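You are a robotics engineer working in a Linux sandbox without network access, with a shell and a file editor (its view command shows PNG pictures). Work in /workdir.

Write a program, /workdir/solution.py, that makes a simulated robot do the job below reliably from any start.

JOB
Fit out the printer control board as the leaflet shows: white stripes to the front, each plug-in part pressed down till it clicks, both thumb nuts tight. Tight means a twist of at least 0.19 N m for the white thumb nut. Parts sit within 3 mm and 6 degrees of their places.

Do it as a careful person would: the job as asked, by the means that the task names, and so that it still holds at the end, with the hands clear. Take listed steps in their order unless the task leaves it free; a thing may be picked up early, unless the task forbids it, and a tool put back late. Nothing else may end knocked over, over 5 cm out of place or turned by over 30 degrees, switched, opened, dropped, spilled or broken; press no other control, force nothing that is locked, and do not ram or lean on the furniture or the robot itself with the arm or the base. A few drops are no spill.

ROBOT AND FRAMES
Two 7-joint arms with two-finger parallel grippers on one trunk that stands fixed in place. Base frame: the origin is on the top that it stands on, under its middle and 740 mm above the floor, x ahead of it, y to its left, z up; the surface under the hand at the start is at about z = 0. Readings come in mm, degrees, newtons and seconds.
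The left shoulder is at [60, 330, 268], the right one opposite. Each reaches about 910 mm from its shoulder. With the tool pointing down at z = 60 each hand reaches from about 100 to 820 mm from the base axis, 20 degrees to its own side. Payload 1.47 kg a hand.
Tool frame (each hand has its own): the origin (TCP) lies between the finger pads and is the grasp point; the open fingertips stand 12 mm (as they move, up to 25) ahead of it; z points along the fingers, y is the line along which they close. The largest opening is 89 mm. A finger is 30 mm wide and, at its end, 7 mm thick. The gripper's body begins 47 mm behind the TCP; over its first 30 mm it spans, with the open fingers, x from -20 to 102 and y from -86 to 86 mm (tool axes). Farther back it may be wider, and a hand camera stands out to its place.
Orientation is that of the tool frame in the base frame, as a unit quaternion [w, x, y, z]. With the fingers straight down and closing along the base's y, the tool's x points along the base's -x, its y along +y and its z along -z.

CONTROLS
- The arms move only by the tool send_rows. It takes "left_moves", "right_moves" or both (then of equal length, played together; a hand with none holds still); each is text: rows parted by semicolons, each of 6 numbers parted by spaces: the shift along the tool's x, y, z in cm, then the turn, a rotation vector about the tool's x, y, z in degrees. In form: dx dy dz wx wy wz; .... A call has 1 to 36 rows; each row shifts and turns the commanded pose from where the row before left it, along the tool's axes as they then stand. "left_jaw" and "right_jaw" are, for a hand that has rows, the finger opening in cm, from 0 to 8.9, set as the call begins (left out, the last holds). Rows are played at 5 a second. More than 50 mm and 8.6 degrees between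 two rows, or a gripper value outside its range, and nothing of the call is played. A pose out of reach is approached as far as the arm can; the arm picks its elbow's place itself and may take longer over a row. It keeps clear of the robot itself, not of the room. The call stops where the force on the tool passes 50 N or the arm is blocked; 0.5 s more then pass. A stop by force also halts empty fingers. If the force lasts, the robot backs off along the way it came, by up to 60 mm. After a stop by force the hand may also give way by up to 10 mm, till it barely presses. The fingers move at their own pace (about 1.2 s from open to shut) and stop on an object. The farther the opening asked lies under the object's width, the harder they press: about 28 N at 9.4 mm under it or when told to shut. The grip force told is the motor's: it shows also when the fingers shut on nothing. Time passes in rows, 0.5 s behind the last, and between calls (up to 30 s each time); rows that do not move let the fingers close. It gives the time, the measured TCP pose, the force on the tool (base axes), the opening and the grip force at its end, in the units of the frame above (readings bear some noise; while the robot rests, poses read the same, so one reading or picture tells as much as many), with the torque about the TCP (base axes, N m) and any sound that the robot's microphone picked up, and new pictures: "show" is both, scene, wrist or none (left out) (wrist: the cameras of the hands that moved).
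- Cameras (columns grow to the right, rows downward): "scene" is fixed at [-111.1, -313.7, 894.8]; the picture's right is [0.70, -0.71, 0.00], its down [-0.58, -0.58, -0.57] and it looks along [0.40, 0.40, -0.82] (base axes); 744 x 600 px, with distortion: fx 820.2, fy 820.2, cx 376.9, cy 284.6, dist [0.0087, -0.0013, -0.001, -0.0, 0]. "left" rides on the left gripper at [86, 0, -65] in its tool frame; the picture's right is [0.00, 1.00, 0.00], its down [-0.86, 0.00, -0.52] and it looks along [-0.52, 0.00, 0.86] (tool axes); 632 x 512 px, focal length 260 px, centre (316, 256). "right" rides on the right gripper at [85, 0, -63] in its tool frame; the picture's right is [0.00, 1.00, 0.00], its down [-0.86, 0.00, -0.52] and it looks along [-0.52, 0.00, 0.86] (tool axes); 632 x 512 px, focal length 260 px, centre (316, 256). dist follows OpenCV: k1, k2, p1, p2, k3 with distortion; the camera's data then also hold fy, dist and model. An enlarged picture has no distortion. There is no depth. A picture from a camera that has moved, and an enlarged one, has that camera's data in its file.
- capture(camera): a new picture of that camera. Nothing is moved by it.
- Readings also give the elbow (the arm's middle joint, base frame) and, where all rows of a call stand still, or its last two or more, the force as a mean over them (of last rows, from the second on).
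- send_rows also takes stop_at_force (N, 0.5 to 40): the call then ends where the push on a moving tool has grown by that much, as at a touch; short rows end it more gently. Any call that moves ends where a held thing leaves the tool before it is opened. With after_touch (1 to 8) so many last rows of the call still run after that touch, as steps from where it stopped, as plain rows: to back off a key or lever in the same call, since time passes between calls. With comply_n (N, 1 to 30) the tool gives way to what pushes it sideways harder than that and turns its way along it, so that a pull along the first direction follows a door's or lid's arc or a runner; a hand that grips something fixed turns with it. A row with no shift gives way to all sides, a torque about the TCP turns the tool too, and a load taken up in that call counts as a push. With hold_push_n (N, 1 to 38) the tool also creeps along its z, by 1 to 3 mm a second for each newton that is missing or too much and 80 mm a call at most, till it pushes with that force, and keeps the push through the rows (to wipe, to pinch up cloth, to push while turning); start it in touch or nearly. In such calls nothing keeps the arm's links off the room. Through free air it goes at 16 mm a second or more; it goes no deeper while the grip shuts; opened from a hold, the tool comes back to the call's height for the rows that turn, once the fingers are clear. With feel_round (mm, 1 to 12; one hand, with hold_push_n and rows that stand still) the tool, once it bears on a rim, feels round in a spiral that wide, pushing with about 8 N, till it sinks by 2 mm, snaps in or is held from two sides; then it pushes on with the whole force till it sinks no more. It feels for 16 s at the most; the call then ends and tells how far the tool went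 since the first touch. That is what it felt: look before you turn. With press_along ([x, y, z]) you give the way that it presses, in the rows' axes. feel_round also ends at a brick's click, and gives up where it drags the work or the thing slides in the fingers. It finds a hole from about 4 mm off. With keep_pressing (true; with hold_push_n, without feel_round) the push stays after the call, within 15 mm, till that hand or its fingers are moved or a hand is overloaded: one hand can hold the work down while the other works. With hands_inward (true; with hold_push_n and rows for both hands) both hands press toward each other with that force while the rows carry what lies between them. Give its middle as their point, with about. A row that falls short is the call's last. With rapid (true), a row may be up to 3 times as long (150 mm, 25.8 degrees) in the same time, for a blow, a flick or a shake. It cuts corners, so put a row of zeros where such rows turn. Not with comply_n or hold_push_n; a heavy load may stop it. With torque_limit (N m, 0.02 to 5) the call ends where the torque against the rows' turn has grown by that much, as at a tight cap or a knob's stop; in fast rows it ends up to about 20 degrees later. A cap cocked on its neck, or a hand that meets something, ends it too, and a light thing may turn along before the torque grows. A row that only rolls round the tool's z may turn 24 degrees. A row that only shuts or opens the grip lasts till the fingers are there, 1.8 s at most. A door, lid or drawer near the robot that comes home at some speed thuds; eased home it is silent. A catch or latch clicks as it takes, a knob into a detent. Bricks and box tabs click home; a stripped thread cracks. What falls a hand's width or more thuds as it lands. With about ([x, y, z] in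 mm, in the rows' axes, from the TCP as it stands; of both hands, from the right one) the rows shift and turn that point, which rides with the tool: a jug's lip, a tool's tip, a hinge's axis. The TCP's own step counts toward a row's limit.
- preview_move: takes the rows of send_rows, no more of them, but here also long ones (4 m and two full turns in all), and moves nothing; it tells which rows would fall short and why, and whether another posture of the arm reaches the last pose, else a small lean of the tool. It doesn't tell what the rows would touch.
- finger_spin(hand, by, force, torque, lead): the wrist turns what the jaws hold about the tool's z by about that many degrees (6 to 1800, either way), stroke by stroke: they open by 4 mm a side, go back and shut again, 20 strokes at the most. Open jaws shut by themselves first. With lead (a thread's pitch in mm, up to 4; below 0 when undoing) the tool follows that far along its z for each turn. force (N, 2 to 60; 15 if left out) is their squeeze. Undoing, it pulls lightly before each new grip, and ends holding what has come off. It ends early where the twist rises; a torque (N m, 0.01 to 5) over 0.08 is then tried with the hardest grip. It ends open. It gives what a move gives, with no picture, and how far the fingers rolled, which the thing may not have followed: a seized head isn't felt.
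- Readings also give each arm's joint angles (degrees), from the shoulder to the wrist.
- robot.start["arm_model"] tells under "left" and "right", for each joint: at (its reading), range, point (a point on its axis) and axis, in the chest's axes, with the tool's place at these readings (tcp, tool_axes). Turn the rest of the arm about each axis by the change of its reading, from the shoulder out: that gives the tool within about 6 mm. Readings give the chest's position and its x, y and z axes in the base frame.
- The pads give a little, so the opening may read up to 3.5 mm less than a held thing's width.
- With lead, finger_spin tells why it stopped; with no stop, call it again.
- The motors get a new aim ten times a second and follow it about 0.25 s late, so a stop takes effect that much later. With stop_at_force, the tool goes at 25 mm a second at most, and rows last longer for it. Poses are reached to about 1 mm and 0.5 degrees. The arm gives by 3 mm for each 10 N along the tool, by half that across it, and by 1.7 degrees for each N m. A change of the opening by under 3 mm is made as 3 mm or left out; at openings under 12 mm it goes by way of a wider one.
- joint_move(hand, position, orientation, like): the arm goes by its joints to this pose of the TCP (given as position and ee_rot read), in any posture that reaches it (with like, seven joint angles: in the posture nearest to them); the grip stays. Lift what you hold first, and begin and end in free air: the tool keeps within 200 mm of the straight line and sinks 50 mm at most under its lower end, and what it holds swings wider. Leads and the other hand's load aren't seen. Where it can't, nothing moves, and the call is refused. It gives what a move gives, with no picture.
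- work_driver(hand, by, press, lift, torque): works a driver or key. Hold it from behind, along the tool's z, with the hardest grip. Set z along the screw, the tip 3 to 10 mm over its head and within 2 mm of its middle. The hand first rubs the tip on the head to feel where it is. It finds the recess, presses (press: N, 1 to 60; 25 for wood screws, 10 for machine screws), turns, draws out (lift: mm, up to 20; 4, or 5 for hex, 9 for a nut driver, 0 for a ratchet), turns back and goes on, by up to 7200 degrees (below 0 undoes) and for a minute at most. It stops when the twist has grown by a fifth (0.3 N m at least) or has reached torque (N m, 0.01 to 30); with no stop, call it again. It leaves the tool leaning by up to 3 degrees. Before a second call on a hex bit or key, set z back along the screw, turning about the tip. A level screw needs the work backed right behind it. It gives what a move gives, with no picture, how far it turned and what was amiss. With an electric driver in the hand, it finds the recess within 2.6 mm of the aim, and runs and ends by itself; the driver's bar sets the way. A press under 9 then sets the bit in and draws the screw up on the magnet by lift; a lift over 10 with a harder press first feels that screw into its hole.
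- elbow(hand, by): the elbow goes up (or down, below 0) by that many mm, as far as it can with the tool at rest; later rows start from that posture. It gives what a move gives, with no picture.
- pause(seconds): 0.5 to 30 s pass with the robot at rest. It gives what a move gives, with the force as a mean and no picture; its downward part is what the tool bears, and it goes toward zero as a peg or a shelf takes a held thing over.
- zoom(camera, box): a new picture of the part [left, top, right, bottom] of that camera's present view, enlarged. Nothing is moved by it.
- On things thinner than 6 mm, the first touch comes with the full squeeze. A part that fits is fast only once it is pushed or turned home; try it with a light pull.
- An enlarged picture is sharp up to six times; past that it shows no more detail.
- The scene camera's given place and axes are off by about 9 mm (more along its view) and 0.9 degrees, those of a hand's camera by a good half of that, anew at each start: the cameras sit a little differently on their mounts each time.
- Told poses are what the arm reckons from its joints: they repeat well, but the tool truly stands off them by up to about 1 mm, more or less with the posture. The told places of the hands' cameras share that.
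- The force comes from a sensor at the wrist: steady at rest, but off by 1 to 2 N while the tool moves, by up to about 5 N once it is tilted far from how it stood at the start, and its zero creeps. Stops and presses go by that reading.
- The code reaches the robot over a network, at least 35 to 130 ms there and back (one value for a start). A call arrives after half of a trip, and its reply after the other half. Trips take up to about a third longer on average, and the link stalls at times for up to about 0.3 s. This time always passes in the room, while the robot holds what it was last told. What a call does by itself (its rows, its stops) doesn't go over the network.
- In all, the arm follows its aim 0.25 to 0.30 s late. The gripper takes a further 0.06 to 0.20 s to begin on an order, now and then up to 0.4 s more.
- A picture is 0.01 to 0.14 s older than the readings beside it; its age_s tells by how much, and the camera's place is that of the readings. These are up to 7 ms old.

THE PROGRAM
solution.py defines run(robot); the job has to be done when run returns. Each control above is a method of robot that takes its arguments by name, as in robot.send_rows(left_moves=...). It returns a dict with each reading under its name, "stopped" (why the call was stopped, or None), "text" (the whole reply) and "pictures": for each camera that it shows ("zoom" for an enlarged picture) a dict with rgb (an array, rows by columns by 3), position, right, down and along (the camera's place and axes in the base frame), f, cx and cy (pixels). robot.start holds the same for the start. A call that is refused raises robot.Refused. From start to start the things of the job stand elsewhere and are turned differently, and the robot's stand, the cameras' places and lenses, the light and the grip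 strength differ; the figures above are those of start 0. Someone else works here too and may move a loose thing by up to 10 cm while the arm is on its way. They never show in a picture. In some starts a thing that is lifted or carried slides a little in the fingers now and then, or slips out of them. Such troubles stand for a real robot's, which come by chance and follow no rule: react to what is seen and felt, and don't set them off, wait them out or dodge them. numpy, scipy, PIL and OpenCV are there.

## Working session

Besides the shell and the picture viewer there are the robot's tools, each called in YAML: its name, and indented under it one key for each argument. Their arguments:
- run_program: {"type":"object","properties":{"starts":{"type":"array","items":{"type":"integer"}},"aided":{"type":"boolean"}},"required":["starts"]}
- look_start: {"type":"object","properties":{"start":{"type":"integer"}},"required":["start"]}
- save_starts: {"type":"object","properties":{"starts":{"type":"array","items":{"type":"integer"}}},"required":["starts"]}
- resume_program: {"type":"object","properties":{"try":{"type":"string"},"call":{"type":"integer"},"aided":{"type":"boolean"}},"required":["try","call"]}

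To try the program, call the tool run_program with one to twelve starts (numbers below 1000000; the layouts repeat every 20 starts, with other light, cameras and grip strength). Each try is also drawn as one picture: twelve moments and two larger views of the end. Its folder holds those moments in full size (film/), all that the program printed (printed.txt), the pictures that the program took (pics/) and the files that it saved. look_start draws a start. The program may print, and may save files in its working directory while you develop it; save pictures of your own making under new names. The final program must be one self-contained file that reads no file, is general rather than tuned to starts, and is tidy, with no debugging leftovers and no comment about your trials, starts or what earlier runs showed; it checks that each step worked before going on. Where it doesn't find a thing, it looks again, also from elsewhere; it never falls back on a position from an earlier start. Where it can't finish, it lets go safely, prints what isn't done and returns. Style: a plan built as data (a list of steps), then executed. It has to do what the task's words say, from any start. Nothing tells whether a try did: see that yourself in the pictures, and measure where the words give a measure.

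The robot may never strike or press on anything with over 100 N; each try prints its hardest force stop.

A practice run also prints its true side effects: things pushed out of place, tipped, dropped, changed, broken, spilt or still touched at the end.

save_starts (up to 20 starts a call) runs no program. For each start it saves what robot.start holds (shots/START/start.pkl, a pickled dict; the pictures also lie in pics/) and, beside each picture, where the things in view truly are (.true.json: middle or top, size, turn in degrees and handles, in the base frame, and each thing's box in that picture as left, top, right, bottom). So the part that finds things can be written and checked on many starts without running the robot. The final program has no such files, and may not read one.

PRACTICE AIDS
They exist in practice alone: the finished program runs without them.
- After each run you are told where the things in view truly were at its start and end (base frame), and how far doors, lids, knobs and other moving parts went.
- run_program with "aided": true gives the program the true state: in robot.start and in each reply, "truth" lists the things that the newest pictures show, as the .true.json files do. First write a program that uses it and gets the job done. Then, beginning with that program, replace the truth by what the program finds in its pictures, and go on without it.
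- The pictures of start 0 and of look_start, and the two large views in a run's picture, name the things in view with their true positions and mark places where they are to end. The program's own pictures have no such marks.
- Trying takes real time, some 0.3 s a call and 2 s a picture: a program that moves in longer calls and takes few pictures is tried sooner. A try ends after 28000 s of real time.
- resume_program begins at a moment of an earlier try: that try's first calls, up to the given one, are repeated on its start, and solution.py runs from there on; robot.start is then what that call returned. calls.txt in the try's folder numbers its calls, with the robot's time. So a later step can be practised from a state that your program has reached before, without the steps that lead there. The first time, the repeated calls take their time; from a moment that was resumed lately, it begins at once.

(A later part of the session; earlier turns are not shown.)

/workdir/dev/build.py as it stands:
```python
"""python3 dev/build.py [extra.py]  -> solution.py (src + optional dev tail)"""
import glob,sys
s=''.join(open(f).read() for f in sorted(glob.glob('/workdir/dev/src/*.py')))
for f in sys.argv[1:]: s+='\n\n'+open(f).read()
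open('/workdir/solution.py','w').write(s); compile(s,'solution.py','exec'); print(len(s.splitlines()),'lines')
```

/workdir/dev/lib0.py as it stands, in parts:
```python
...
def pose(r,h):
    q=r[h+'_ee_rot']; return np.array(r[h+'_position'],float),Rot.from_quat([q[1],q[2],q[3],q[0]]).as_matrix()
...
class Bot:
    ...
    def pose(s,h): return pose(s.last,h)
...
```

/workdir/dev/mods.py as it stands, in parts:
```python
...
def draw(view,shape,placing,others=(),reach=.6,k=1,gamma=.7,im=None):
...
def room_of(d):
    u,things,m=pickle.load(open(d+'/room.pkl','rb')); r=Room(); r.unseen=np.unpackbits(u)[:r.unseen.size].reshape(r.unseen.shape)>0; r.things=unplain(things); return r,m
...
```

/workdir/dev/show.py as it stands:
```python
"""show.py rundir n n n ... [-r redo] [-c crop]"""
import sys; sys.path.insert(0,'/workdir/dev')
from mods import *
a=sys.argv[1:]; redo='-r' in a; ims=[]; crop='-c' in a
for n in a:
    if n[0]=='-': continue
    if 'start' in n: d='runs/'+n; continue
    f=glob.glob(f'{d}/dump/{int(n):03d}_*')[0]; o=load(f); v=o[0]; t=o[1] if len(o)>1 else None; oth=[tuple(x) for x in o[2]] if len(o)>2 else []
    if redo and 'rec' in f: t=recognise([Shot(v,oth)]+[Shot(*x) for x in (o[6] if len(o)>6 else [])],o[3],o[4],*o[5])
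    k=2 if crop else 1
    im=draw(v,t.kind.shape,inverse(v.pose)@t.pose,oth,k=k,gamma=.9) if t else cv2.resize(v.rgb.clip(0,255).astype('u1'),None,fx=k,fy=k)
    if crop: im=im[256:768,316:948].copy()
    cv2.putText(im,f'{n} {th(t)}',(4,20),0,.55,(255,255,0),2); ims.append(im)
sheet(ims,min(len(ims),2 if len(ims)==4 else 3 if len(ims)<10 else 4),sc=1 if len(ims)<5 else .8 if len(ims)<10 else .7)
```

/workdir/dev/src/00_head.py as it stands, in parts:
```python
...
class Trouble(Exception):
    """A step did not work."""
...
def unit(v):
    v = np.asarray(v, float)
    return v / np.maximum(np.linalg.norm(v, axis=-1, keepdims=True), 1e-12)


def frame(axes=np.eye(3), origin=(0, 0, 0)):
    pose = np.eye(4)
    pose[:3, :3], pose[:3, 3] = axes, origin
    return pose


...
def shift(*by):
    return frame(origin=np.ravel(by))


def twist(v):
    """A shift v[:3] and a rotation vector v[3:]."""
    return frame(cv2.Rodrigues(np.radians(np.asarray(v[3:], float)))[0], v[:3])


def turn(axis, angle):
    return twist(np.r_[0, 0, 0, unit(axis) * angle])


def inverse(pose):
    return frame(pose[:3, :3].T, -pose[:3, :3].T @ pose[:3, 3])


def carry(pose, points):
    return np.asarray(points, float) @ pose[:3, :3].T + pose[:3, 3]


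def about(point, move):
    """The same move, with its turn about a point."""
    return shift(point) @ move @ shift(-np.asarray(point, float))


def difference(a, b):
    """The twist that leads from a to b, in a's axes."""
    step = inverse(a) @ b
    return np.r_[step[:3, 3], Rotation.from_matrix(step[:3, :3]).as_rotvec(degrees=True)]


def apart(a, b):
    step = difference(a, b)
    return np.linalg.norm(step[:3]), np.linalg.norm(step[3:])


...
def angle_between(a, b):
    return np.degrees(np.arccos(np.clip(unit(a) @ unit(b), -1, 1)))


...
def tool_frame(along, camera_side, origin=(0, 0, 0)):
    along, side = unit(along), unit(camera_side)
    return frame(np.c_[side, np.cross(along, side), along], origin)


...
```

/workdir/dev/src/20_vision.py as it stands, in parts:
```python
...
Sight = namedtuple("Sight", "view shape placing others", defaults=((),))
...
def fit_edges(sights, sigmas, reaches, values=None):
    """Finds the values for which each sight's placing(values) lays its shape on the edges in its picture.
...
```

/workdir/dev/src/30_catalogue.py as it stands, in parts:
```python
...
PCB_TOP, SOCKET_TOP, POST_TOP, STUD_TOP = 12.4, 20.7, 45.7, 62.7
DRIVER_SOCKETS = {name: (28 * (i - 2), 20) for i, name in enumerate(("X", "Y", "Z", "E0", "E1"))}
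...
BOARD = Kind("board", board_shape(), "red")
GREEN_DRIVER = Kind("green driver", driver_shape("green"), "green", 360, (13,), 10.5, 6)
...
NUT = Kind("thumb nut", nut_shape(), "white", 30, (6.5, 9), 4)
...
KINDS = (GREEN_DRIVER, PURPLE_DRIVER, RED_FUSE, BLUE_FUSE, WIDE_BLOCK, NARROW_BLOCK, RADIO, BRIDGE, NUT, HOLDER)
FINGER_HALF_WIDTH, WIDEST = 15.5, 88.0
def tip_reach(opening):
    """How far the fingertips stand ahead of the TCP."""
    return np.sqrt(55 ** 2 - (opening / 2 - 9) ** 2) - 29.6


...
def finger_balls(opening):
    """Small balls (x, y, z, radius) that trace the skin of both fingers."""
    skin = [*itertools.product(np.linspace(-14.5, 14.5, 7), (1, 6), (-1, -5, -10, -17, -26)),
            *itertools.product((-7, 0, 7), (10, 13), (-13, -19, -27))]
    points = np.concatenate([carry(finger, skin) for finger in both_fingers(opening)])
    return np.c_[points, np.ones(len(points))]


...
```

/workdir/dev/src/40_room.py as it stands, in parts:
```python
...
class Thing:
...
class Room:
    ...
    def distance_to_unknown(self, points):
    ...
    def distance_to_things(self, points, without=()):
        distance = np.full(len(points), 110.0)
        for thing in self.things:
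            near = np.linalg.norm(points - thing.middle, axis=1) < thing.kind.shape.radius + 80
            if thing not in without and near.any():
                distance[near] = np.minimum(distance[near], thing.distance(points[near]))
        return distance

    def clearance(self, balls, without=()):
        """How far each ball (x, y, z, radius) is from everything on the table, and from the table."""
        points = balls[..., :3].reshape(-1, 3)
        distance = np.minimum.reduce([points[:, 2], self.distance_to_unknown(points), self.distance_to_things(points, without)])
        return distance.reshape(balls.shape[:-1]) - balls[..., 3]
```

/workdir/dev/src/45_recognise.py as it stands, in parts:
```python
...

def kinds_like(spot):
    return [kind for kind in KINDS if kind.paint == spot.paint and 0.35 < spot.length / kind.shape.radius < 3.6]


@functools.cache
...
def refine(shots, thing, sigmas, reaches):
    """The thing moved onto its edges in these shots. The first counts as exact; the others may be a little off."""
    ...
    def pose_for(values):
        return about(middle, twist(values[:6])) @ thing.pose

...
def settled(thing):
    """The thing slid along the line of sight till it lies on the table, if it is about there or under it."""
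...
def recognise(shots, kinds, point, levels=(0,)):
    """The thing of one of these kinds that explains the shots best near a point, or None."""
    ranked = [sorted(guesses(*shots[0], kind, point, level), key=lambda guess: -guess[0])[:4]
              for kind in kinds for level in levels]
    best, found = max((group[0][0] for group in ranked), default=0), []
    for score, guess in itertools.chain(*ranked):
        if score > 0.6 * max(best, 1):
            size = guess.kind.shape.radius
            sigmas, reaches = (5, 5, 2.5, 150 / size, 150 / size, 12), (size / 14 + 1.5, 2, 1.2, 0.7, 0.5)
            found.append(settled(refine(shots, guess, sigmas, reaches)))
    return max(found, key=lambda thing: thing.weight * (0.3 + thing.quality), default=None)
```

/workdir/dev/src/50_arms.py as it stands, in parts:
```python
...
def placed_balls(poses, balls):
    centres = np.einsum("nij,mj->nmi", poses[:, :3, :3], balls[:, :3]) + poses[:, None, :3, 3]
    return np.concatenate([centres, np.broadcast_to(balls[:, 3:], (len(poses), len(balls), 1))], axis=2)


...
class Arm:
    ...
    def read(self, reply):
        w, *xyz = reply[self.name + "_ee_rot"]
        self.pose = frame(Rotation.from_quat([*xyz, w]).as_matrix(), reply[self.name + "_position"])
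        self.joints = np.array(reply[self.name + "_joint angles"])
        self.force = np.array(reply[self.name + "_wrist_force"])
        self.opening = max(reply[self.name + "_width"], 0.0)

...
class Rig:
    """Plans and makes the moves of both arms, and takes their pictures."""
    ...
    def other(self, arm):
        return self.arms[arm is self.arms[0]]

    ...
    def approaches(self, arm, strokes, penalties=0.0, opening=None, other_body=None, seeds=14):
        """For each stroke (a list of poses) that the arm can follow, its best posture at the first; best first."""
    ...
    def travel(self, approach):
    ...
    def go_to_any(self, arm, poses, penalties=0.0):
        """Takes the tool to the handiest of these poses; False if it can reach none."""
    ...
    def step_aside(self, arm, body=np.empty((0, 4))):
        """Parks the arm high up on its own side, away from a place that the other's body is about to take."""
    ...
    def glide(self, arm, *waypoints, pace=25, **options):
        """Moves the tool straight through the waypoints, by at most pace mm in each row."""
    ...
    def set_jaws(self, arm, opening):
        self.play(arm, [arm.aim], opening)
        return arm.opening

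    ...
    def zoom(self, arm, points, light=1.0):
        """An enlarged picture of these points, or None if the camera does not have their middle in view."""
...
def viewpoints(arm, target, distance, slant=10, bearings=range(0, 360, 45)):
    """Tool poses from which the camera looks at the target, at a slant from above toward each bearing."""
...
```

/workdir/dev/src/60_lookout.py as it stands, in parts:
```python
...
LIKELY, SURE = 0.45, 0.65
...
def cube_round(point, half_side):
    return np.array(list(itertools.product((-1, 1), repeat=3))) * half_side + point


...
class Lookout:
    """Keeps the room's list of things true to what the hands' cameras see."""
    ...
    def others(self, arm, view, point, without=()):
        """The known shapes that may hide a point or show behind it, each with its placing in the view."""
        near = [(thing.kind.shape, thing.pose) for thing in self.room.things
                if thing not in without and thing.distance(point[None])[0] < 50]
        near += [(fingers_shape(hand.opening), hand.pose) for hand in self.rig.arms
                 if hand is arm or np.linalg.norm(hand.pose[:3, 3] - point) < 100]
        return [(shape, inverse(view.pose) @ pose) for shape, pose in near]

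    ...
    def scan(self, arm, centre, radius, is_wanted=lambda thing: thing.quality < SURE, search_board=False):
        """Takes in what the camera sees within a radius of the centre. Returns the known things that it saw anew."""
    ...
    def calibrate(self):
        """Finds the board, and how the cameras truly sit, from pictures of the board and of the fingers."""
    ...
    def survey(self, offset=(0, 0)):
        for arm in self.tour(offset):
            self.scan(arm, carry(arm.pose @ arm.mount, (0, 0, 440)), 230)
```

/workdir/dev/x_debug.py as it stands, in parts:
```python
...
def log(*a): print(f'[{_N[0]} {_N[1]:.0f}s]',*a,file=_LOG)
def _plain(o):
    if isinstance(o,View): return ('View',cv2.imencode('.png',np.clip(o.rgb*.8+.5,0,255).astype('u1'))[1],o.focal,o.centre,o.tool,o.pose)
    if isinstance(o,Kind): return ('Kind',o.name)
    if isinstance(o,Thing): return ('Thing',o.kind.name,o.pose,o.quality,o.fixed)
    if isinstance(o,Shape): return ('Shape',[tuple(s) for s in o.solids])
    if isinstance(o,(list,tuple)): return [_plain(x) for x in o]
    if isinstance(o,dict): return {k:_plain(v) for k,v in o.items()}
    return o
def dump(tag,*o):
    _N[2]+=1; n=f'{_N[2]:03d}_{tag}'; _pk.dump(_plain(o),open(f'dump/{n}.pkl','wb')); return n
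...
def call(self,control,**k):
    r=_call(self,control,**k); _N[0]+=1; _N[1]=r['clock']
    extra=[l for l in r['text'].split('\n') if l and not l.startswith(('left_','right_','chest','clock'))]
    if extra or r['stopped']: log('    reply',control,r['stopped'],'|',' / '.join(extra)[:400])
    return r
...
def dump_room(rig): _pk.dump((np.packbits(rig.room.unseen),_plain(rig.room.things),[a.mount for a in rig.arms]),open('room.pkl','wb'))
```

View /workdir/start0/pics/000_scene.png

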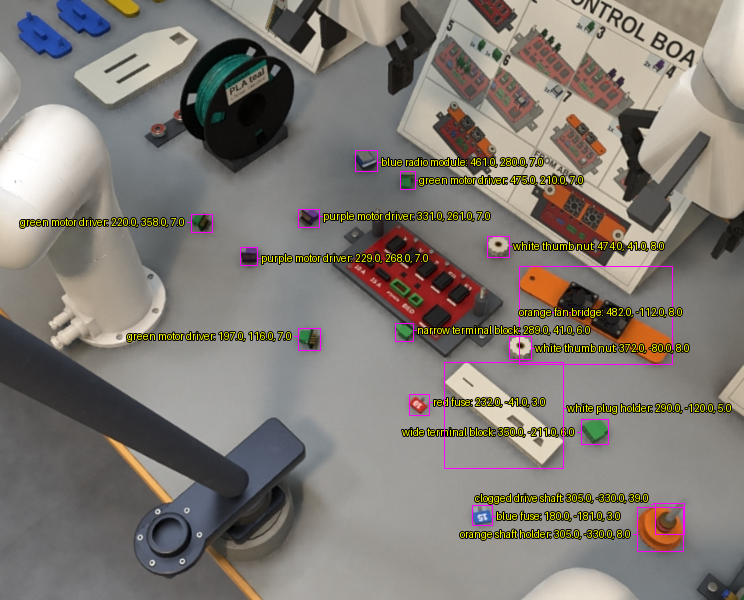

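```bash
cd /workdir && python3 - <<'EOF'
import re
p='dev/src/40_room.py'; s=open(p).read()
s=s.replace('''    def clearance(self, balls, without=()):
        """How far each ball (x, y, z, radius) is from everything on the table, and from the table."""
        points = balls[..., :3].reshape(-1, 3)
        distance = np.minimum.reduce([points[:, 2], self.distance_to_unknown(points), self.distance_to_things(points, without)])
''','''    def clearance(self, balls, without=(), floor=0.0):
        """How far each ball (x, y, z, radius) is from everything on the table, and from the level of the floor."""
        points = balls[..., :3].reshape(-1, 3)
        distance = np.minimum.reduce([points[:, 2] - floor, self.distance_to_unknown(points),
                                      self.distance_to_things(points, without)])
''')
open(p,'w').write(s)
p='dev/src/45_recognise.py'; s=open(p).read()
s=s.replace("0.35 < spot.length / kind.shape.radius < 3.6]","least_length(kind) < spot.length < 3.6 * kind.shape.radius]")
s=s.replace('''def kinds_like(spot):
''','''def kinds_like(spot):
    def least_length(kind):
        return max(0.9 * kind.shape.radius - 12, 4)
''')
s=s.replace('''    best, found = max((group[0][0] for group in ranked), default=0), []
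    for score, guess in itertools.chain(*ranked):
        if score > 0.6 * max(best, 1):
            size = guess.kind.shape.radius
            sigmas, reaches = (5, 5, 2.5, 150 / size, 150 / size, 12), (size / 14 + 1.5, 2, 1.2, 0.7, 0.5)
            found.append(settled(refine(shots, guess, sigmas, reaches)))
''','''    best, found = max((group[0][0] for group in ranked), default=0), []
    for group in ranked:
        for score, guess in group:
            if score > max(0.6 * group[0][0], 0.35 * best, 1):
                size = guess.kind.shape.radius
                sigmas, reaches = (5, 5, 2.5, 150 / size, 150 / size, 12), (size / 14 + 1.5, 2, 1.2, 0.7, 0.5)
                found.append(settled(refine(shots, guess, sigmas, reaches)))
''')
open(p,'w').write(s)
EOF
cat > dev/src/70_grips.py <<'EOF'


# ---------------------------------------------------------------- grips

Grip = namedtuple("Grip", "tool width contact")
PAD = np.float32([(-15, -30), (15, -30), (15, 0), (-15, 0)])


def grip_on(kind, along, camera_side, tip):
    """The tool's pose in the thing's frame, with the fingertips level with tip and centred on what lies between them."""
    axes, spans = tool_frame(along, camera_side, tip), []
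    for solid in kind.shape.solids:
        corners = carry(inverse(axes), solid.corners)
        area = cv2.intersectConvexConvex(cv2.convexHull(np.float32(corners[:, ::2])), PAD)[0]
        if area > 0.2:
            spans.append((corners[:, 1].min(), corners[:, 1].max(), area))
    low, high, area = np.transpose(spans or [(0, 0, 0)])
    width = high.max() - low.min()
    contact = min(area[low < low.min() + 0.3].sum(), area[high > high.max() - 0.3].sum())
    return Grip(axes @ shift(0, (low.min() + high.max()) / 2, -tip_reach(width)), width, contact)


@functools.cache
def head_grips(kind):
    """Grips from above, closing front to back: those in which a part is fitted."""
    bearings = range(0, 360, 30) if kind is NUT else (0, 180)
    first = 15 * (kind is NUT)
    return [grip_on(kind, -Z, carry(turn(Z, first + bearing), X), (0, 0, height)) for height in kind.head for bearing in bearings]


@functools.cache
def foot_grips(kind):
    """Grips from the side or from below that leave the head free for the other hand."""
    grips = []
    for side, slope in itertools.product((X, -X, Y, -Y), range(0, 91, 15)):
        lean = turn(np.cross(Z, side), slope)
        along, camera_side = carry(lean, -side), carry(lean, -Z)
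        reach = kind.shape.corners @ side
        for depth in [*(reach.min() + np.array([-3, 0.4, 1.2, 2.5, 4.5, 7, 10])), -FINGER_HALF_WIDTH]:
            grips.append(grip_on(kind, along, camera_side, side * depth + Z * kind.waist + camera_side * FINGER_HALF_WIDTH))
    return [grip for grip in grips if grip.contact > 10 and grip.width < WIDEST - 12]


def shifting_grips(thing):
    """Any grips from about above, to take a thing to where it can be gripped better."""
    kind, up, grips = thing.kind, thing.pose[2, :3], []
    for closing in (X, -X, Y, -Y, Z, -Z):
        if abs(closing @ up) < 0.7:
            for lean, aside, deep in itertools.product((0, -20, 20), (0, -9, 9, -14, 14), (4, 7, 11)):
                along = carry(turn(closing, lean), unit(closing * (closing @ up) - up))
                camera_side = np.cross(closing, along)
                top = ((kind.shape.corners - kind.shape.middle) @ along).min()
                grips.append(grip_on(kind, along, camera_side, kind.shape.middle + camera_side * aside + along * (top + deep)))
    return [grip for grip in grips if grip.contact > 4 and grip.width < WIDEST - 12]


def finger_room(room, tool, width, gap, without):
    """How far the fingers stay from other things as they come in with a gap on each side, and close."""
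    way_in = np.array([tool @ shift(0, 0, -back) for back in (0, 12, 25)])
    balls = np.r_[placed_balls(way_in, finger_balls(width + 2 * gap)), placed_balls(tool[None], finger_balls(width))]
    return room.clearance(balls, without, floor=-1.3).min()
EOF
cat > dev/src/75_hands.py <<'EOF'


# ---------------------------------------------------------------- picking up and passing on

HOVER = 60
Pick = namedtuple("Pick", "approach grip gap")


class Hands:
    """Picks things up and passes them from hand to hand."""

    def __init__(self, rig, lookout):
        self.rig, self.lookout, self.room = rig, lookout, rig.room

    def plan_pick(self, thing, grips, arms, from_here=False):
        options = []
        for grip in grips:
            tool = thing.pose @ grip.tool
            lean = angle_between(tool[:3, 2], -Z)
            if lean > 42 or (from_here and apart(arms[0].pose, tool)[1] > 35):
                continue
            for gap in (6, 3):
                free = finger_room(self.room, tool, grip.width, gap, [thing])
                if free > 1.5:
                    options.append((lean / 20 + 40 / grip.contact + 6 / gap, tool, grip, gap))
                    break
        options = sorted(options, key=lambda option: option[0])[:12]
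        if not options:
            return None
        strokes = [[tool @ shift(0, 0, -HOVER), tool] for _, tool, _, _ in options]
        opening = max(grip.width for _, _, grip, _ in options) + 12
        ranked = [approach for arm in arms for approach in self.rig.approaches(
            arm, strokes, [option[0] for option in options], opening, self.rig.other(arm).column, 1 if from_here else 14)]
        best = min(ranked, key=lambda approach: approach.cost, default=None)
        return best and Pick(best, *options[best.choice][2:])

    def pick(self, thing, grips):
        """Takes the thing in one of these grips. Returns the arm that holds it, or None if there is no room for them."""
        rig = self.rig
        plan = self.plan_pick(thing, grips, rig.arms)
        if not plan:
            return None
        arm = plan.approach.arm
        rig.step_aside(rig.other(arm), arm.body(plan.approach.posture))
        rig.set_jaws(arm, plan.grip.width + 2 * plan.gap)
        rig.travel(plan.approach)
        if thing not in self.lookout.scan(arm, thing.middle, 60, lambda other: other is thing or other.quality < SURE):
            raise Trouble(f"the {thing.kind.name} is not where it was")
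        plan = self.plan_pick(thing, grips, [arm], from_here=True)
        if not plan:
            raise Trouble(f"the {thing.kind.name} lies otherwise than it seemed")
        above, tool = plan.approach.poses
        log("pick", arm.name, difference(np.eye(4), plan.grip.tool), plan.grip[1:], plan.gap)
        rig.glide(arm, above, tool @ shift(0, 0, -22), opening=plan.grip.width + 2 * plan.gap)
        log(" err", difference(arm.aim, arm.pose), arm.opening)
        blocked = rig.glide(arm, tool, pace=4, stop_at_force=7)["stopped"]
        log(" err", difference(tool, arm.pose), arm.force)
        dump("at_grip", self.rig.zoom(arm, cube_round(thing.middle, 20)), thing)
        rig.set_jaws(arm, 0)
        log(" closed", arm.opening, arm.force, difference(tool, arm.pose))
        self.room.things.remove(thing)
        arm.load = Thing(thing.kind, inverse(arm.pose) @ thing.pose)
        rig.glide(arm, above, pace=12)
        log(" lifted", arm.opening, arm.force)
        self.lookout.find_load(arm)
        return arm

    def plan_meeting(self, giver, grips):
        """Approaches for both arms to where they meet, low over the table and leaning away from each other."""
        rig, taker = self.rig, self.rig.other(giver)
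        held = inverse(giver.load.pose)
        middle = giver.load.kind.shape.middle
        to_giver = -held[:3, 2]
        toward = unit(Z - to_giver)
        up = unit(Z + to_giver) if to_giver[2] > -0.9 else held[:3, 0]
        up = unit(up - toward * (up @ toward))
        axes = frame(np.array([np.cross(toward, up), toward, up]))
        side = np.sign(taker.points[0, 1])
        places = [(x, y, z) for x in (170, 230, 300) for y in (-60, 0, 60) for z in (85, 130)]
        ground = self.room.clearance(np.array([(x, y, 30, 0) for x, y, _ in places], float), floor=-100)
        options = [(z / 45 - min(free, 70) / 25 + abs(yaw) / 40,
                    shift(x, y, z) @ turn(Z, 90 - 90 * side + yaw) @ turn(X, tilt) @ axes @ shift(-middle))
                   for (x, y, z), free in zip(places, ground) for yaw in (-25, 0, 25) for tilt in (0, -12)]
        options = sorted(options, key=lambda option: option[0])[:40]
        offers = rig.approaches(giver, [[part @ held, part @ held @ shift(0, 0, -45)] for _, part in options],
                                [cost for cost, _ in options], other_body=taker.column, seeds=8)
        plans = []
        for offer in offers[:8]:
            part = options[offer.choice][1]
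            strokes = [[part @ grip.tool @ shift(0, 0, -45), part @ grip.tool] for grip in grips]
            low_camera = [1.0 * (stroke[0][2, 0] < 0) for stroke in strokes]
            body = np.concatenate([giver.column] + [balls[0] for balls in giver.balls(offer.posture[None])[:3]])
            for reach in rig.approaches(taker, strokes, low_camera, grips[0].width + 14, body)[:1]:
                plans.append((offer.cost + reach.cost, offer, reach))
        if not plans:
            raise Trouble("the hands find no place to meet")
        return min(plans, key=lambda plan: plan[0])[1:]

    def pass_on(self, giver):
        """The other hand takes the load by its head. Returns that arm."""
        rig, taker, kind = self.rig, self.rig.other(giver), giver.load.kind
        grips = head_grips(kind)[:2]
        offer, reach = self.plan_meeting(giver, grips)
        grip = grips[reach.choice]
        log("meet", offer.cost, offer.poses[0][:3, 3], offer.poses[0][:3, 2], reach.cost, reach.choice, offer.posture, reach.posture)
        rig.step_aside(taker, giver.body(offer.posture))
        rig.travel(offer)
        rig.set_jaws(taker, grip.width + 14)
        rig.travel(reach)
        part = self.lookout.find_load(giver, taker)
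        tool = part @ grip.tool
        log(" correction", difference(reach.poses[1], tool))
        rig.glide(taker, tool @ shift(0, 0, -20))
        rig.glide(taker, tool, pace=4, stop_at_force=5)
        log(" err", difference(tool, taker.pose), taker.force, giver.force)
        rig.set_jaws(taker, 0)
        log(" closed", taker.opening, grip.width, taker.force, giver.force)
        rig.set_jaws(giver, giver.opening + 14)
        taker.load, giver.load = Thing(kind, inverse(taker.pose) @ part), None
        rig.glide(giver, giver.aim @ shift(0, 0, -45), pace=12)
        log(" released", taker.opening, taker.force)
        self.lookout.find_load(taker, giver)
        return taker
EOF
cat >> dev/src/60_lookout.py <<'EOF'

    def find_load(self, arm, helper=None, points=None):
        """Finds how the load lies in the fingers. Returns its pose as the helper reckons it."""
        load, shape = arm.load, arm.load.kind.shape
        middle, centre = load.middle, carry(arm.pose, load.middle)

        def placing(view, index):
            return lambda values: (inverse(view.pose) @ shift(values[6:9] * index) @ arm.pose
                                   @ about(middle, twist(values[:6])) @ load.pose)

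        sights = []
        for index, hand in enumerate([arm, helper] if helper else [arm]):
            view = self.rig.zoom(hand, cube_round(centre, shape.radius * 0.7 + 5))
            if view:
                sights.append(Sight(view, shape, placing(view, index), self.others(hand, view, centre)))
        fit = fit_edges(sights, (3, 1, 3, 3, 8, 5, 0.7, 0.7, 0.7), (3, 2, 1.2, 0.7, 0.5, 0.4))
        for sight in sights:
            log("  load", dump("load", sight.view, Thing(load.kind, sight.view.pose @ sight.placing(fit.values)), sight.others))
        load.pose = about(middle, twist(fit.values[:6])) @ load.pose
        log("  load", fit.values, round(fit.support, 2), fit.samples, fit.spread[:6])
        return shift(fit.values[6:9]) @ arm.pose @ load.pose
EOF
cat > dev/x_test.py <<'EOF'
def _save(rig,eyes,name):
    _pk.dump((np.packbits(rig.room.unseen),_plain(rig.room.things),[a.mount for a in rig.arms],[a.gains for a in rig.arms],[_plain(a.load) for a in rig.arms]),open(name,'wb'))
def run(robot):
    rig=Rig(robot); eyes=Lookout(rig); hands=Hands(rig,eyes)
    try:
        eyes.calibrate(); eyes.survey(); dump_room(rig); log('SURVEYED',_tm.process_time())
        t=max((t for t in rig.room.things if t.kind is GREEN_DRIVER),key=lambda t:t.distance(eyes.board.middle[None])[0])
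        arm=hands.pick(t,foot_grips(t.kind))
        arm=hands.pass_on(arm)
        _save(rig,eyes,'state.pkl'); log('SAVED')
    except Exception: log(_tb.format_exc())
EOF
python3 dev/build.py dev/x_debug.py dev/x_test.py && python3 - <<'EOF'
import sys; sys.path.insert(0,'/workdir/dev')
from mods import *
for k in KINDS[:9]:
    t=time.time(); h=head_grips(k); f=foot_grips(k); print(k.name,[(round(g.width,1),round(g.contact)) for g in h[::2][:3]],len(f),sorted({round(g.width,1) for g in f}),round(time.time()-t,2))
EOF
```

```text
1543 lines
green driver [(np.float64(13.3), 97)] 110 [np.float64(15.3), np.float64(20.3)] 0.1
purple driver [(np.float64(13.3), 97)] 110 [np.float64(15.3), np.float64(20.3)] 0.1
red fuse [(np.float64(5.2), 113)] 116 [np.float64(0.9), np.float64(5.2), np.float64(19.0)] 0.03
blue fuse [(np.float64(5.2), 113)] 116 [np.float64(0.9), np.float64(5.2), np.float64(19.0)] 0.03
wide terminal block [(np.float64(12.4), 165)] 158 [np.float64(7.8), np.float64(12.4), np.float64(20.6), np.float64(22.0)] 0.04
narrow terminal block [(np.float64(12.4), 89)] 154 [np.float64(7.8), np.float64(10.5), np.float64(11.9), np.float64(12.4)] 0.03
radio module [(np.float64(25.4), 43), (np.float64(17.9), 52)] 32 [np.float64(21.2), np.float64(22.9), np.float64(25.4)] 0.11
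fan bridge [(np.float64(39.8), 181), (np.float64(39.8), 126), (np.float64(39.8), 72)] 82 [np.float64(44.0)] 0.04
thumb nut [(np.float64(27.6), 52), (np.float64(27.6), 52), (np.float64(27.6), 52)] 88 [np.float64(17.8)] 0.13/workdir/dev/src/30_catalogue.py:125: RuntimeWarning: invalid value encountered in sqrt
  return np.sqrt(55 ** 2 - (opening / 2 - 9) ** 2) - 29.6
```

```bash
cd /workdir && sed -i 's|return np.sqrt(55 \*\* 2 - (opening / 2 - 9) \*\* 2) - 29.6|return np.sqrt(55 ** 2 - (min(opening, WIDEST) / 2 - 9) ** 2) - 29.6|' dev/src/30_catalogue.py && python3 dev/build.py dev/x_debug.py dev/x_test.py
```

```text
1543 lines
```

run_program:
  starts: [0]

```text
start 0: the program ran to its end; ended at 106 s after 121 calls; force stops 0; side effects: cb driver x is still touched; picture: runs/009_start0/film.png
truly, at the start (base frame, mm): orange fan bridge middle [482.0, -112.0, 8.0], turned 99.0 degrees; green motor driver middle [220.0, 358.0, 7.0], turned 115.0 degrees; green motor driver middle [475.0, 210.0, 7.0], turned -136.0 degrees; green motor driver middle [197.0, 116.0, 7.0], turned 124.0 degrees; purple motor driver middle [229.0, 268.0, 7.0], turned 44.0 degrees; purple motor driver middle [331.0, 261.0, 7.0], turned 2.0 degrees; blue radio module middle [461.0, 280.0, 7.0], turned -16.0 degrees; red fuse middle [232.0, -41.0, 3.0], turned -88.0 degrees; blue fuse middle [180.0, -181.0, 3.0], turned -35.0 degrees; wide terminal block middle [350.0, -211.0, 6.0], turned -106.0 degrees; narrow terminal block middle [289.0, 41.0, 6.0], turned 67.0 degrees; white thumb nut middle [474.0, 41.0, 8.0], turned -113.0 degrees; white thumb nut middle [372.0, -80.0, 8.0], turned -63.0 degrees; white plug holder middle [290.0, -120.0, 5.0],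 turned -90.0 degrees; clogged drive shaft middle [305.0, -330.0, 39.0], turned -90.0 degrees; orange shaft holder middle [305.0, -330.0, 8.0], turned -90.0 degrees
truly, at the end (base frame, mm): orange fan bridge middle [482.0, -112.0, 8.0], turned 99.0 degrees; green motor driver middle [300.0, -60.0, 85.0], turned -90.0 degrees; green motor driver middle [475.0, 210.0, 7.0], turned -136.0 degrees; green motor driver middle [197.0, 116.0, 7.0], turned 124.0 degrees; purple motor driver middle [229.0, 268.0, 7.0], turned 44.0 degrees; purple motor driver middle [331.0, 261.0, 7.0], turned 2.0 degrees; blue radio module middle [461.0, 280.0, 7.0], turned -16.0 degrees; red fuse middle [232.0, -41.0, 3.0], turned -88.0 degrees; blue fuse middle [180.0, -181.0, 3.0], turned -35.0 degrees; narrow terminal block middle [289.0, 41.0, 6.0], turned 67.0 degrees; white thumb nut middle [474.0, 41.0, 8.0], turned -113.0 degrees; white thumb nut middle [372.0, -80.0, 8.0], turned -63.0 degrees; white plug holder middle [290.0, -120.0, 5.0], turned -90.0 degrees; leaflet middle [634.0, 80.0, 133.0], turned -90.0 degrees; green bearing cover middle [290.0, -500.0, 51.0], turned -90.0 degrees
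```

```bash
cd /workdir; sed -n '/SURVEYED/,$p' runs/009_start0/log.txt | cut -c1-260; tail -25 runs/009_start0/calls.txt | cut -c1-150
```

```text
[26 68s] SURVEYED 26.27445604
[28 74s]     reply send_rows None | right joints allow a turn about the tool's z of: [170.0, -320.0]
[31 80s]   rec 048_rec 2 [219. 358.] -> green driver [219.9 357.5   7.3] up[ 0.98  0.   -0.19] q0.65
[31 80s]   rec 049_rec 1 [219. 358.] -> green driver [219.9 357.5   7.3] up[ 0.98  0.   -0.19] q0.43
[31 80s] pick right [  22.86    0.    -11.04  109.58   -0.   -142.8 ] (np.float64(20.32), np.float64(10.995578289031982)) 6
[32 84s]     reply send_rows None | right joints allow a turn about the tool's z of: [40.0, -220.0]
[32 84s]  err [-0.73 -0.24 -0.2   0.21  0.13 -0.02] 32.0
[33 85s]     reply send_rows None | right joints allow a turn about the tool's z of: [0.0, -220.0]
[33 85s]  err [ 0.14 -0.34  0.69  0.21  0.13 -0.02] [ 0.  -0.2 -0.1]
[34 87s]     reply send_rows None | right joints allow a turn about the tool's z of: [0.0, -220.0]
[34 87s]  closed 20.4 [ 0.  -0.1 -0.1] [ 0.05 -0.25 -0.1   0.21  0.13 -0.02]
[35 88s]     reply send_rows None | right joints allow a turn about the tool's z of: [40.0, -220.0]
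[35 88s]  lifted 20.4 [ 0.  -0.1 -0.4]
[35 88s]   load 051_load
[35 88s]   load [-0.61 -0.36  0.43  0.58 -0.    0.74  0.    0.    0.  ] 0.99 388 [0.31 0.05 0.31 0.26 0.34 0.33]
[35 88s] meet 3.4100106336182647 [300.23 -90.77  96.01] [-0.    0.65 -0.76] 1.9740030973512954 0 [ 22.68 -16.85   9.56 164.72  80.61  36.5   51.41] [  62.93   -3.99  -30.66  158.79  108.32   51.85 -155.16]
[38 94s]     reply send_rows None | left joints allow a turn about the tool's z of: [220.0, -310.0]
[41 99s]   load 052_load
[41 99s]   load 053_load
[41 99s]   load [ 0.37  0.03 -0.48 -0.11 -0.36  0.03  0.06 -0.31  0.55] 0.96 748 [0.28 0.04 0.28 0.16 0.28 0.2 ]
[41 99s]  correction [ 1.03 -0.34  0.62  0.17 -0.41 -0.19]
[42 100s]     reply send_rows None | left joints allow a turn about the tool's z of: [10.0, -330.0]
[43 102s]     reply send_rows None | left joints allow a turn about the tool's z of: [10.0, -330.0]
[43 102s]  err [ 0.27 -0.34  0.08 -0.12 -0.01  0.04] [-0.5 -0.3  0.1] [ 0.3 -0.3 -0.1]
[44 103s]     reply send_rows None | left joints allow a turn about the tool's z of: [10.0, -330.0]
[44 103s]  closed 13.6 13.3 [-0.6 -0.5  0.1] [ 0.5 -0.1 -0.1]
[45 104s]     reply send_rows None | right joints allow a turn about the tool's z of: [120.0, -220.0]
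[46 106s]     reply send_rows None | right joints allow a turn about the tool's z of: [120.0, -330.0]
[46 106s]  released 13.6 [-0.1 -0.4  0.4]
[46 106s]   load 054_load
[46 106s]   load 055_load
[46 106s]   load [ 0.02 -0.29  0.47  0.05  0.01 -0.01 -0.21  0.23 -0.16] 0.84 615 [0.2  0.06 0.21 0.31 0.38 0.23]
[46 106s] SAVED
97 78.9 s joint_move
98 80.5 s joint_move
99 80.5 s capture
100 80.6 s zoom
101 83.5 s send_rows
102 85.2 s send_rows
103 85.2 s zoom
104 86.6 s send_rows
105 88.4 s send_rows
106 88.4 s zoom
107 90.6 s joint_move
108 92.5 s joint_move
109 94.1 s send_rows
110 96.2 s joint_move
111 97.7 s joint_move
112 99.2 s joint_move
113 99.2 s zoom
114 99.3 s zoom
115 100.3 s send_rows
116 101.9 s send_rows
117 103.1 s send_rows
118 104.2 s send_rows
119 105.6 s send_rows
120 105.6 s zoom
121 105.7 s zoom
```

```bash
cd /workdir && python3 dev/show.py 009_start0 48 50 51 52 53 54 && python3 - <<'EOF'
import sys; sys.path.insert(0,'/workdir/dev')
from mods import *
r,m=room_of('runs/009_start0')
t=min(r.things,key=lambda t:np.linalg.norm(t.middle-(220,358,7)))
for g in foot_grips(t.kind):
    tool=t.pose@g.tool; lean=angle_between(tool[:3,2],-Z)
    if lean<42: print(round(lean),carry(g.tool,(0,0,25.4)),round(g.contact),[round(finger_room(r,tool,g.width,gap,[t]),1) for gap in (6,3)])
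print(carry(t.pose,t.kind.shape.corners)[:,2].min())
EOF
```

```text
11 [-10.66   0.    -5.  ] 36 [np.float64(-1.6), np.float64(-1.6)]
11 [-7.26  0.   -5.  ] 34 [np.float64(1.8), np.float64(1.8)]
11 [-6.46  0.   -5.  ] 31 [np.float64(2.5), np.float64(2.5)]
11 [-5.16  0.   -5.  ] 26 [np.float64(3.8), np.float64(3.8)]
11 [-3.16  0.   -5.  ] 23 [np.float64(5.8), np.float64(5.8)]
11 [-0.66  0.   -5.  ] 19 [np.float64(8.2), np.float64(8.2)]
11 [ 2.34  0.   -5.  ] 14 [np.float64(11.2), np.float64(11.2)]
11 [-15.51   0.    -5.  ] 36 [np.float64(-6.3), np.float64(-6.3)]
4 [-11.27   0.    -4.47] 12 [np.float64(-0.4), np.float64(-0.4)]
4 [-10.47   0.    -4.47] 12 [np.float64(0.4), np.float64(0.4)]
4 [-1.67  0.   -4.47] 11 [np.float64(9.0), np.float64(9.0)]
0.0
```

View /workdir/view/a.png

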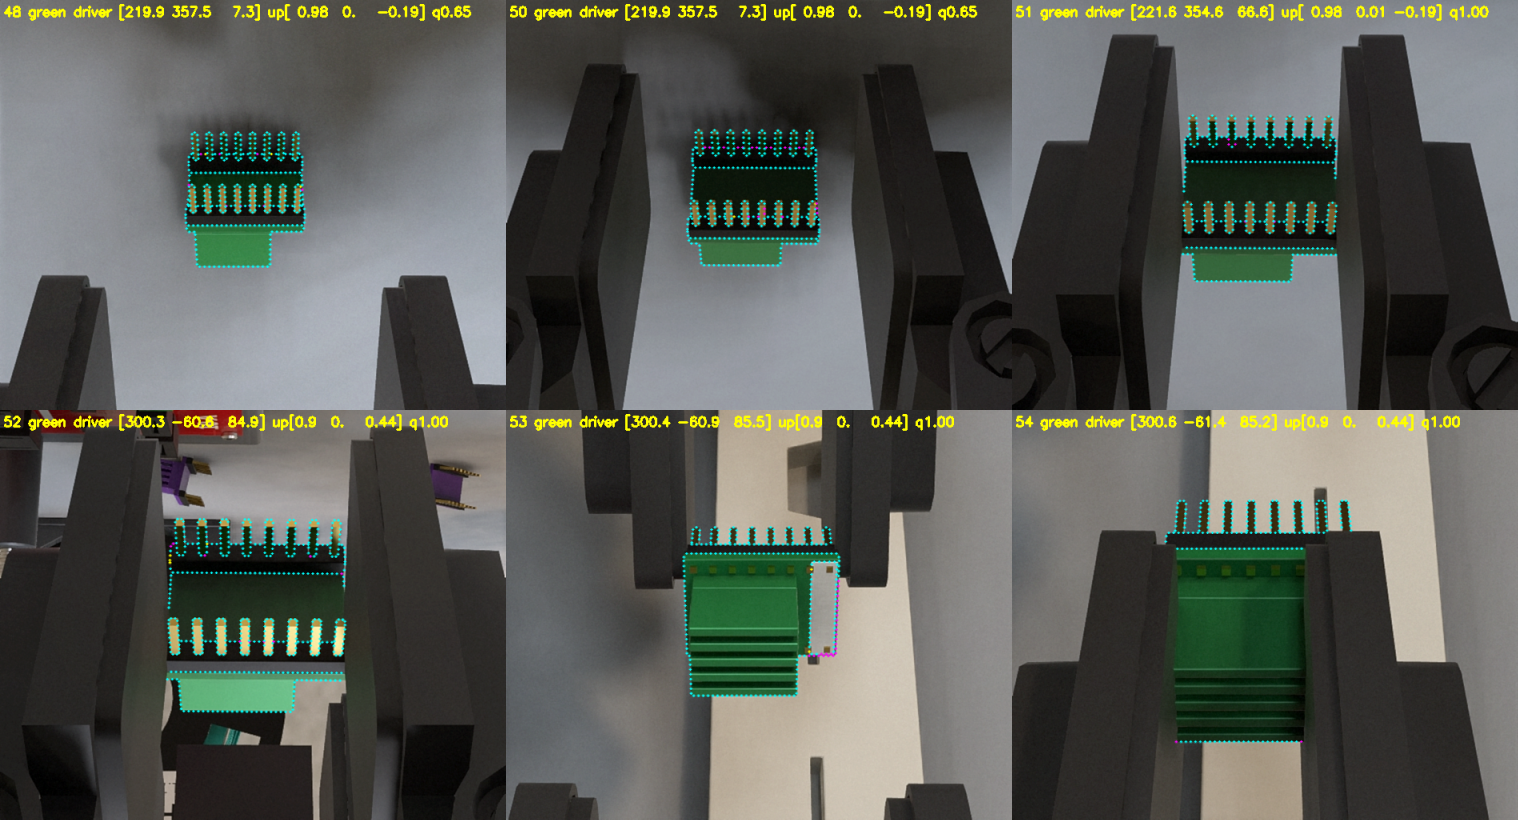

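```bash
cd /workdir && python3 - <<'EOF'
p='dev/src/60_lookout.py'; s=open(p).read()
s=s[:s.index("\n    def find_load(")]
s+='''
    def find_load(self, arm, helper=None, on_board=False):
        """Finds how the load lies in the fingers. Returns its pose as the helper reckons it, and the board's as the arm does."""
        load, board = arm.load, self.board
        shape, middle, centre = load.kind.shape, load.middle, carry(arm.pose, load.middle)

        def load_pose(values):
            return arm.pose @ about(middle, twist(values[:6])) @ load.pose

        def board_pose(values):
            return about(centre, twist(values[9:])) @ board.pose

        def placing(view, index, pose_for):
            return lambda values: inverse(view.pose) @ shift(values[6:9] * index) @ pose_for(values)

        sights = []
        for index, hand in enumerate([arm, helper] if helper else [arm]):
            view = self.rig.zoom(hand, cube_round(centre - 8 * on_board * Z, shape.radius * 0.7 + 5 + 10 * on_board))
            if view:
                sights.append(Sight(view, shape, placing(view, index, load_pose), self.others(hand, view, centre)))
                if on_board:
                    others = self.others(hand, view, centre, [board]) + [(shape, sights[-1].placing(np.zeros(15)))]
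                    sights.append(Sight(view, BOARD.shape, placing(view, index, board_pose), others))
        fit = fit_edges(sights, (3, 1, 3, 3, 8, 5, *[0.7] * 6, 0.2, 0.2, 0.2), (3, 2, 1.2, 0.7, 0.5, 0.4))
        log("  load", dump("sights", [(s.view, s.shape, s.placing(fit.values), s.others) for s in sights]),
            fit.values, round(fit.support, 2), fit.samples, fit.spread[[0, 1, 2, 4, 9, 10, 11]])
        load.pose = inverse(arm.pose) @ load_pose(fit.values)
        return shift(fit.values[6:9]) @ arm.pose @ load.pose, board_pose(fit.values)
'''
open(p,'w').write(s)
p='dev/src/75_hands.py'; s=open(p).read()
s=s.replace("part = self.lookout.find_load(giver, taker)","part = self.lookout.find_load(giver, taker)[0]")
open(p,'w').write(s)
p='dev/x_debug.py'; s=open(p).read()
s=s.replace("('left_','right_','chest','clock')","('left_','right_','chest','clock','left joints allow','right joints allow')")
s+='''def _unplain(o):
    KN={k.name:k for k in (*KINDS,BOARD)}
    if isinstance(o,tuple) and o[0]=='Thing': return Thing(KN[o[1]],o[2],o[3],fixed=o[4])
    if isinstance(o,list): return [_unplain(x) for x in o]
    return o
def _save(rig,name):
    _pk.dump((np.packbits(rig.room.unseen),_plain(rig.room.things),[a.mount for a in rig.arms],[a.gains for a in rig.arms],[_plain(a.load) for a in rig.arms],[a.aim for a in rig.arms]),open(name,'wb'))
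def _restore(robot,name,start):
    now=robot.start; robot.start=_pk.load(open(f'/workdir/shots/{start}/start.pkl','rb')); rig=Rig(robot); eyes=Lookout(rig)
    u,things,m,g,l,*aims=_pk.load(open('/workdir/runs/'+name,'rb'))
    rig.room.unseen=np.unpackbits(u)[:rig.room.unseen.size].reshape(rig.room.unseen.shape)>0; rig.room.things[:]=_unplain(things); eyes.board=rig.room.things[0]
    for i,a in enumerate(rig.arms): a.read(now); a.mount=m[i]; a.gains=g[i]; a.load=_unplain(l[i]); a.aim=aims[0][i] if aims else a.pose
    return rig,eyes
'''
open(p,'w').write(s)
p='dev/show.py'; s=open(p).read()
s=s.replace('''o=load(f); v=o[0];''','''o=load(f)
    if 'sights' in f:
        cur={}
        for v,sh,pl,oth in o[0]:
            key=v.pose.tobytes()+v.centre.tobytes(); cur[key]=draw(v,sh,pl,[tuple(x) for x in oth],gamma=.8,im=cur.get(key))
        for im in cur.values(): cv2.putText(im,n,(4,20),0,.55,(255,255,0),2); ims.append(im)
        continue
    v=o[0];''')
open(p,'w').write(s)
EOF
cat > dev/x_test.py <<'EOF'
def run(robot):
    try:
        rig,eyes=_restore(robot,'009_start0/state.pkl',0); hands=Hands(rig,eyes)
        arm=rig.arms[0]; helper=rig.arms[1]; kind=arm.load.kind
        local=shift(*DRIVER_SOCKETS['X'],SOCKET_TOP-kind.depth)
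        tool=lambda h,board=eyes.board.pose: board@local@shift(0,0,h)@inverse(arm.load.pose)
        ap=rig.approaches(arm,[[tool(60),tool(0)]],other_body=helper.column)[0]
        rig.step_aside(helper,arm.body(ap.posture)); rig.travel(ap)
        rig.glide(arm,tool(12))
        rig.set_jaws(helper,40)
        target=carry(eyes.board.pose@local,(0,0,10))
        log(rig.go_to_any(helper,viewpoints(helper,target,260,55,(-30,-15,0,15,30))),helper.pose[:3,3])
        for h in (7.5,7.5,7.5):
            part,board=eyes.find_load(arm,helper,True)
            log('off',difference(board@local,arm.pose@arm.load.pose),'aim-pose',difference(arm.pose,arm.aim))
            rig.glide(arm,tool(h,board)@inverse(arm.pose)@arm.aim,pace=3)
            log('now',difference(board@local,arm.pose@arm.load.pose))
        _save(rig,'state.pkl'); _pk.dump(board,open('board.pkl','wb')); log('SAVED')
        for k in range(16):
            r=rig.glide(arm,shift(0,0,-1)@arm.aim)
            log('down',difference(board@local,arm.pose@arm.load.pose),arm.force,r['left_ft_torque'])
            if arm.force[2]>30: break
        part,board=eyes.find_load(arm,helper,True); log('off',difference(board@local,arm.pose@arm.load.pose))
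        rig.set_jaws(arm,24); rig.glide(arm,shift(0,0,60)@arm.pose)
    except Exception: log(_tb.format_exc())
EOF
python3 dev/build.py dev/x_debug.py dev/x_test.py
```

```text
1577 lines
```

resume_program:
  try: "009_start0"
  call: 121

```text
start 0: the program ran to its end; ended at 132 s after 34 calls; force stops 0; side effects: none; picture: runs/010_start0/film.png
truly, at the start (base frame, mm): orange fan bridge middle [482.0, -112.0, 8.0], turned 99.0 degrees; green motor driver middle [220.0, 358.0, 7.0], turned 115.0 degrees; green motor driver middle [475.0, 210.0, 7.0], turned -136.0 degrees; green motor driver middle [197.0, 116.0, 7.0], turned 124.0 degrees; purple motor driver middle [229.0, 268.0, 7.0], turned 44.0 degrees; purple motor driver middle [331.0, 261.0, 7.0], turned 2.0 degrees; blue radio module middle [461.0, 280.0, 7.0], turned -16.0 degrees; red fuse middle [232.0, -41.0, 3.0], turned -88.0 degrees; blue fuse middle [180.0, -181.0, 3.0], turned -35.0 degrees; wide terminal block middle [350.0, -211.0, 6.0], turned -106.0 degrees; narrow terminal block middle [289.0, 41.0, 6.0], turned 67.0 degrees; white thumb nut middle [474.0, 41.0, 8.0], turned -113.0 degrees; white thumb nut middle [372.0, -80.0, 8.0], turned -63.0 degrees; white plug holder middle [290.0, -120.0, 5.0], turned -90.0 degrees; clogged drive shaft middle [305.0, -330.0, 39.0], turned -90.0 degrees; orange shaft holder middle [305.0, -330.0, 8.0], turned -90.0 degrees
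truly, at the end (base frame, mm): orange fan bridge middle [482.0, -112.0, 8.0], turned 99.0 degrees; green motor driver middle [375.0, 136.0, 27.0], turned -90.0 degrees; green motor driver middle [475.0, 210.0, 7.0], turned -136.0 degrees; green motor driver middle [197.0, 116.0, 7.0], turned 124.0 degrees; purple motor driver middle [229.0, 268.0, 7.0], turned 44.0 degrees; purple motor driver middle [331.0, 261.0, 7.0], turned 2.0 degrees; blue radio module middle [461.0, 280.0, 7.0], turned -16.0 degrees; red fuse middle [232.0, -41.0, 3.0], turned -88.0 degrees; blue fuse middle [180.0, -181.0, 3.0], turned -35.0 degrees; wide terminal block middle [350.0, -211.0, 6.0], turned -106.0 degrees; narrow terminal block middle [289.0, 41.0, 6.0], turned 67.0 degrees; white thumb nut middle [474.0, 41.0, 8.0], turned -113.0 degrees; white thumb nut middle [372.0, -80.0, 8.0], turned -63.0 degrees; white plug holder middle [290.0, -120.0, 5.0], turned -90.0 degrees; leaflet middle [634.0, 80.0, 133.0], turned -90.0 degrees; teal filament spool middle [365.0, 435.0, 84.0], turned 0.0 degrees
```

```bash
cd /workdir && d=$(ls -d runs/* | tail -1); echo $d; cut -c1-260 $d/log.txt
```

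```text
runs/010_start0
[5 113s] False [ 300.1 -119.6  129.5]
[5 113s]   load 001_sights [ 0.04  0.06  0.16  0.53  0.21  0.44 -0.28  0.63  0.27 -0.29  0.49  0.06  0.01  0.02  0.07] 0.87 1824 [0.16 0.06 0.16 0.61 0.04 0.09 0.11]
[5 113s] off [ 1.04 -0.17 12.17  0.4  -0.24 -0.31] aim-pose [-0.45 -0.4   0.39  0.15 -0.02  0.2 ]
[6 114s] now [-0.03  0.45  7.69 -0.01  0.16 -0.32]
[6 114s]   load 002_sights [ 0.02  0.    0.01 -0.28  0.71 -0.38  0.06  0.68  0.2  -0.54  0.41  0.14  0.02  0.02  0.05] 0.87 1780 [0.17 0.06 0.18 0.76 0.04 0.09 0.11]
[6 114s] off [ 0.04  0.65  7.61 -0.28 -0.55  0.09] aim-pose [-0.54  0.06  0.59  0.16  0.15 -0.12]
[7 116s] now [-1.28  0.28  7.49  0.2  -0.22  0.08]
[7 116s]   load 003_sights [-0.01 -0.01 -0.03  0.07 -1.12  0.14 -0.07  0.66  0.29 -0.34  0.45  0.01  0.   -0.    0.04] 0.87 1804 [0.17 0.07 0.18 0.71 0.04 0.09 0.11]
[7 116s] off [-1.47  0.1   7.65  0.24  0.92 -0.04] aim-pose [ 0.89  0.2   0.57 -0.04 -0.08 -0.03]
[8 117s] now [ 1.02 -0.36  7.15  0.16  0.19 -0.12]
[8 117s] SAVED
[9 118s] down [ 0.82 -0.26  6.05  0.16  0.19 -0.12] [-0.2 -0.4 -0.2] [0.06, -0.04, -0.01]
[10 118s] down [ 0.72 -0.16  5.35  0.16  0.19 -0.04] [0.  0.2 0.8] [0.06, -0.04, -0.01]
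[11 119s] down [ 0.67 -0.1   5.35  0.24  0.27 -0.04] [-1.3  0.2  3.7] [0.1, -0.02, 0.0]
[12 120s] down [ 0.77 -0.01  5.36  0.08  0.27 -0.04] [-2.4  0.5  6.8] [0.1, 0.01, 0.01]
[13 120s] down [ 0.57  0.29  5.46  0.08  0.27 -0.04] [-3.1  0.7  9.9] [0.15, 0.03, 0.01]
[14 121s] down [ 0.57  0.59  5.46  0.08  0.27 -0.04] [-5.   1.3 12.9] [0.09, 0.08, 0.01]
[15 122s] down [ 0.57  0.59  5.46  0.08  0.27 -0.04] [-5.6  2.9 16.3] [0.17, 0.09, -0.03]
[16 123s] down [ 0.46  0.59  5.46  0.08  0.43 -0.04] [-7.1  3.4 19.7] [0.21, 0.1, -0.04]
[17 124s] down [ 0.51  0.63  5.36  0.    0.35 -0.04] [-8.4  3.9 23. ] [0.2, 0.15, -0.04]
[18 124s] down [ 0.57  0.58  5.36 -0.08  0.27 -0.04] [-10.    4.8  26.7] [0.15, 0.2, -0.07]
[19 125s] down [ 0.67  0.48  5.06 -0.08  0.27 -0.04] [-11.1   4.8  28.7] [0.15, 0.2, -0.04]
[20 126s]     reply send_rows None | heard: snap
[20 126s] down [ 0.46  0.09 -0.94  0.08  0.43 -0.04] [-6.1  3.5 14.4] [0.09, 0.03, -0.03]
[21 127s] down [ 0.41  0.13 -0.94  0.    0.35 -0.12] [-8.3  2.4 18.1] [0.07, 0.07, 0.0]
[22 127s] down [ 0.41  0.03 -0.94  0.    0.35 -0.04] [-8.   4.  20.6] [0.1, 0.09, -0.01]
[23 128s] down [ 0.47  0.08 -0.94 -0.08  0.27 -0.04] [-11.    3.1  24.8] [0.11, 0.15, 0.01]
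[24 129s] down [ 0.47  0.08 -1.04 -0.08  0.27 -0.04] [-10.9   4.8  27.5] [0.13, 0.15, -0.03]
[24 129s]   load 004_sights [-0.34 -0.38 -1.41 -0.92 -1.25 -0.54  0.59  0.49  0.36 -0.34  0.44 -0.02  0.   -0.06 -0.06] 0.85 1659 [0.16 0.18 0.16 0.8  0.04 0.08 0.1 ]
[24 129s] off [-0.12  0.27  0.4  -1.06  1.53  0.58]
```

```bash
cd /workdir && python3 dev/show.py 010_start0 3 4
```

```text
(no output)
```

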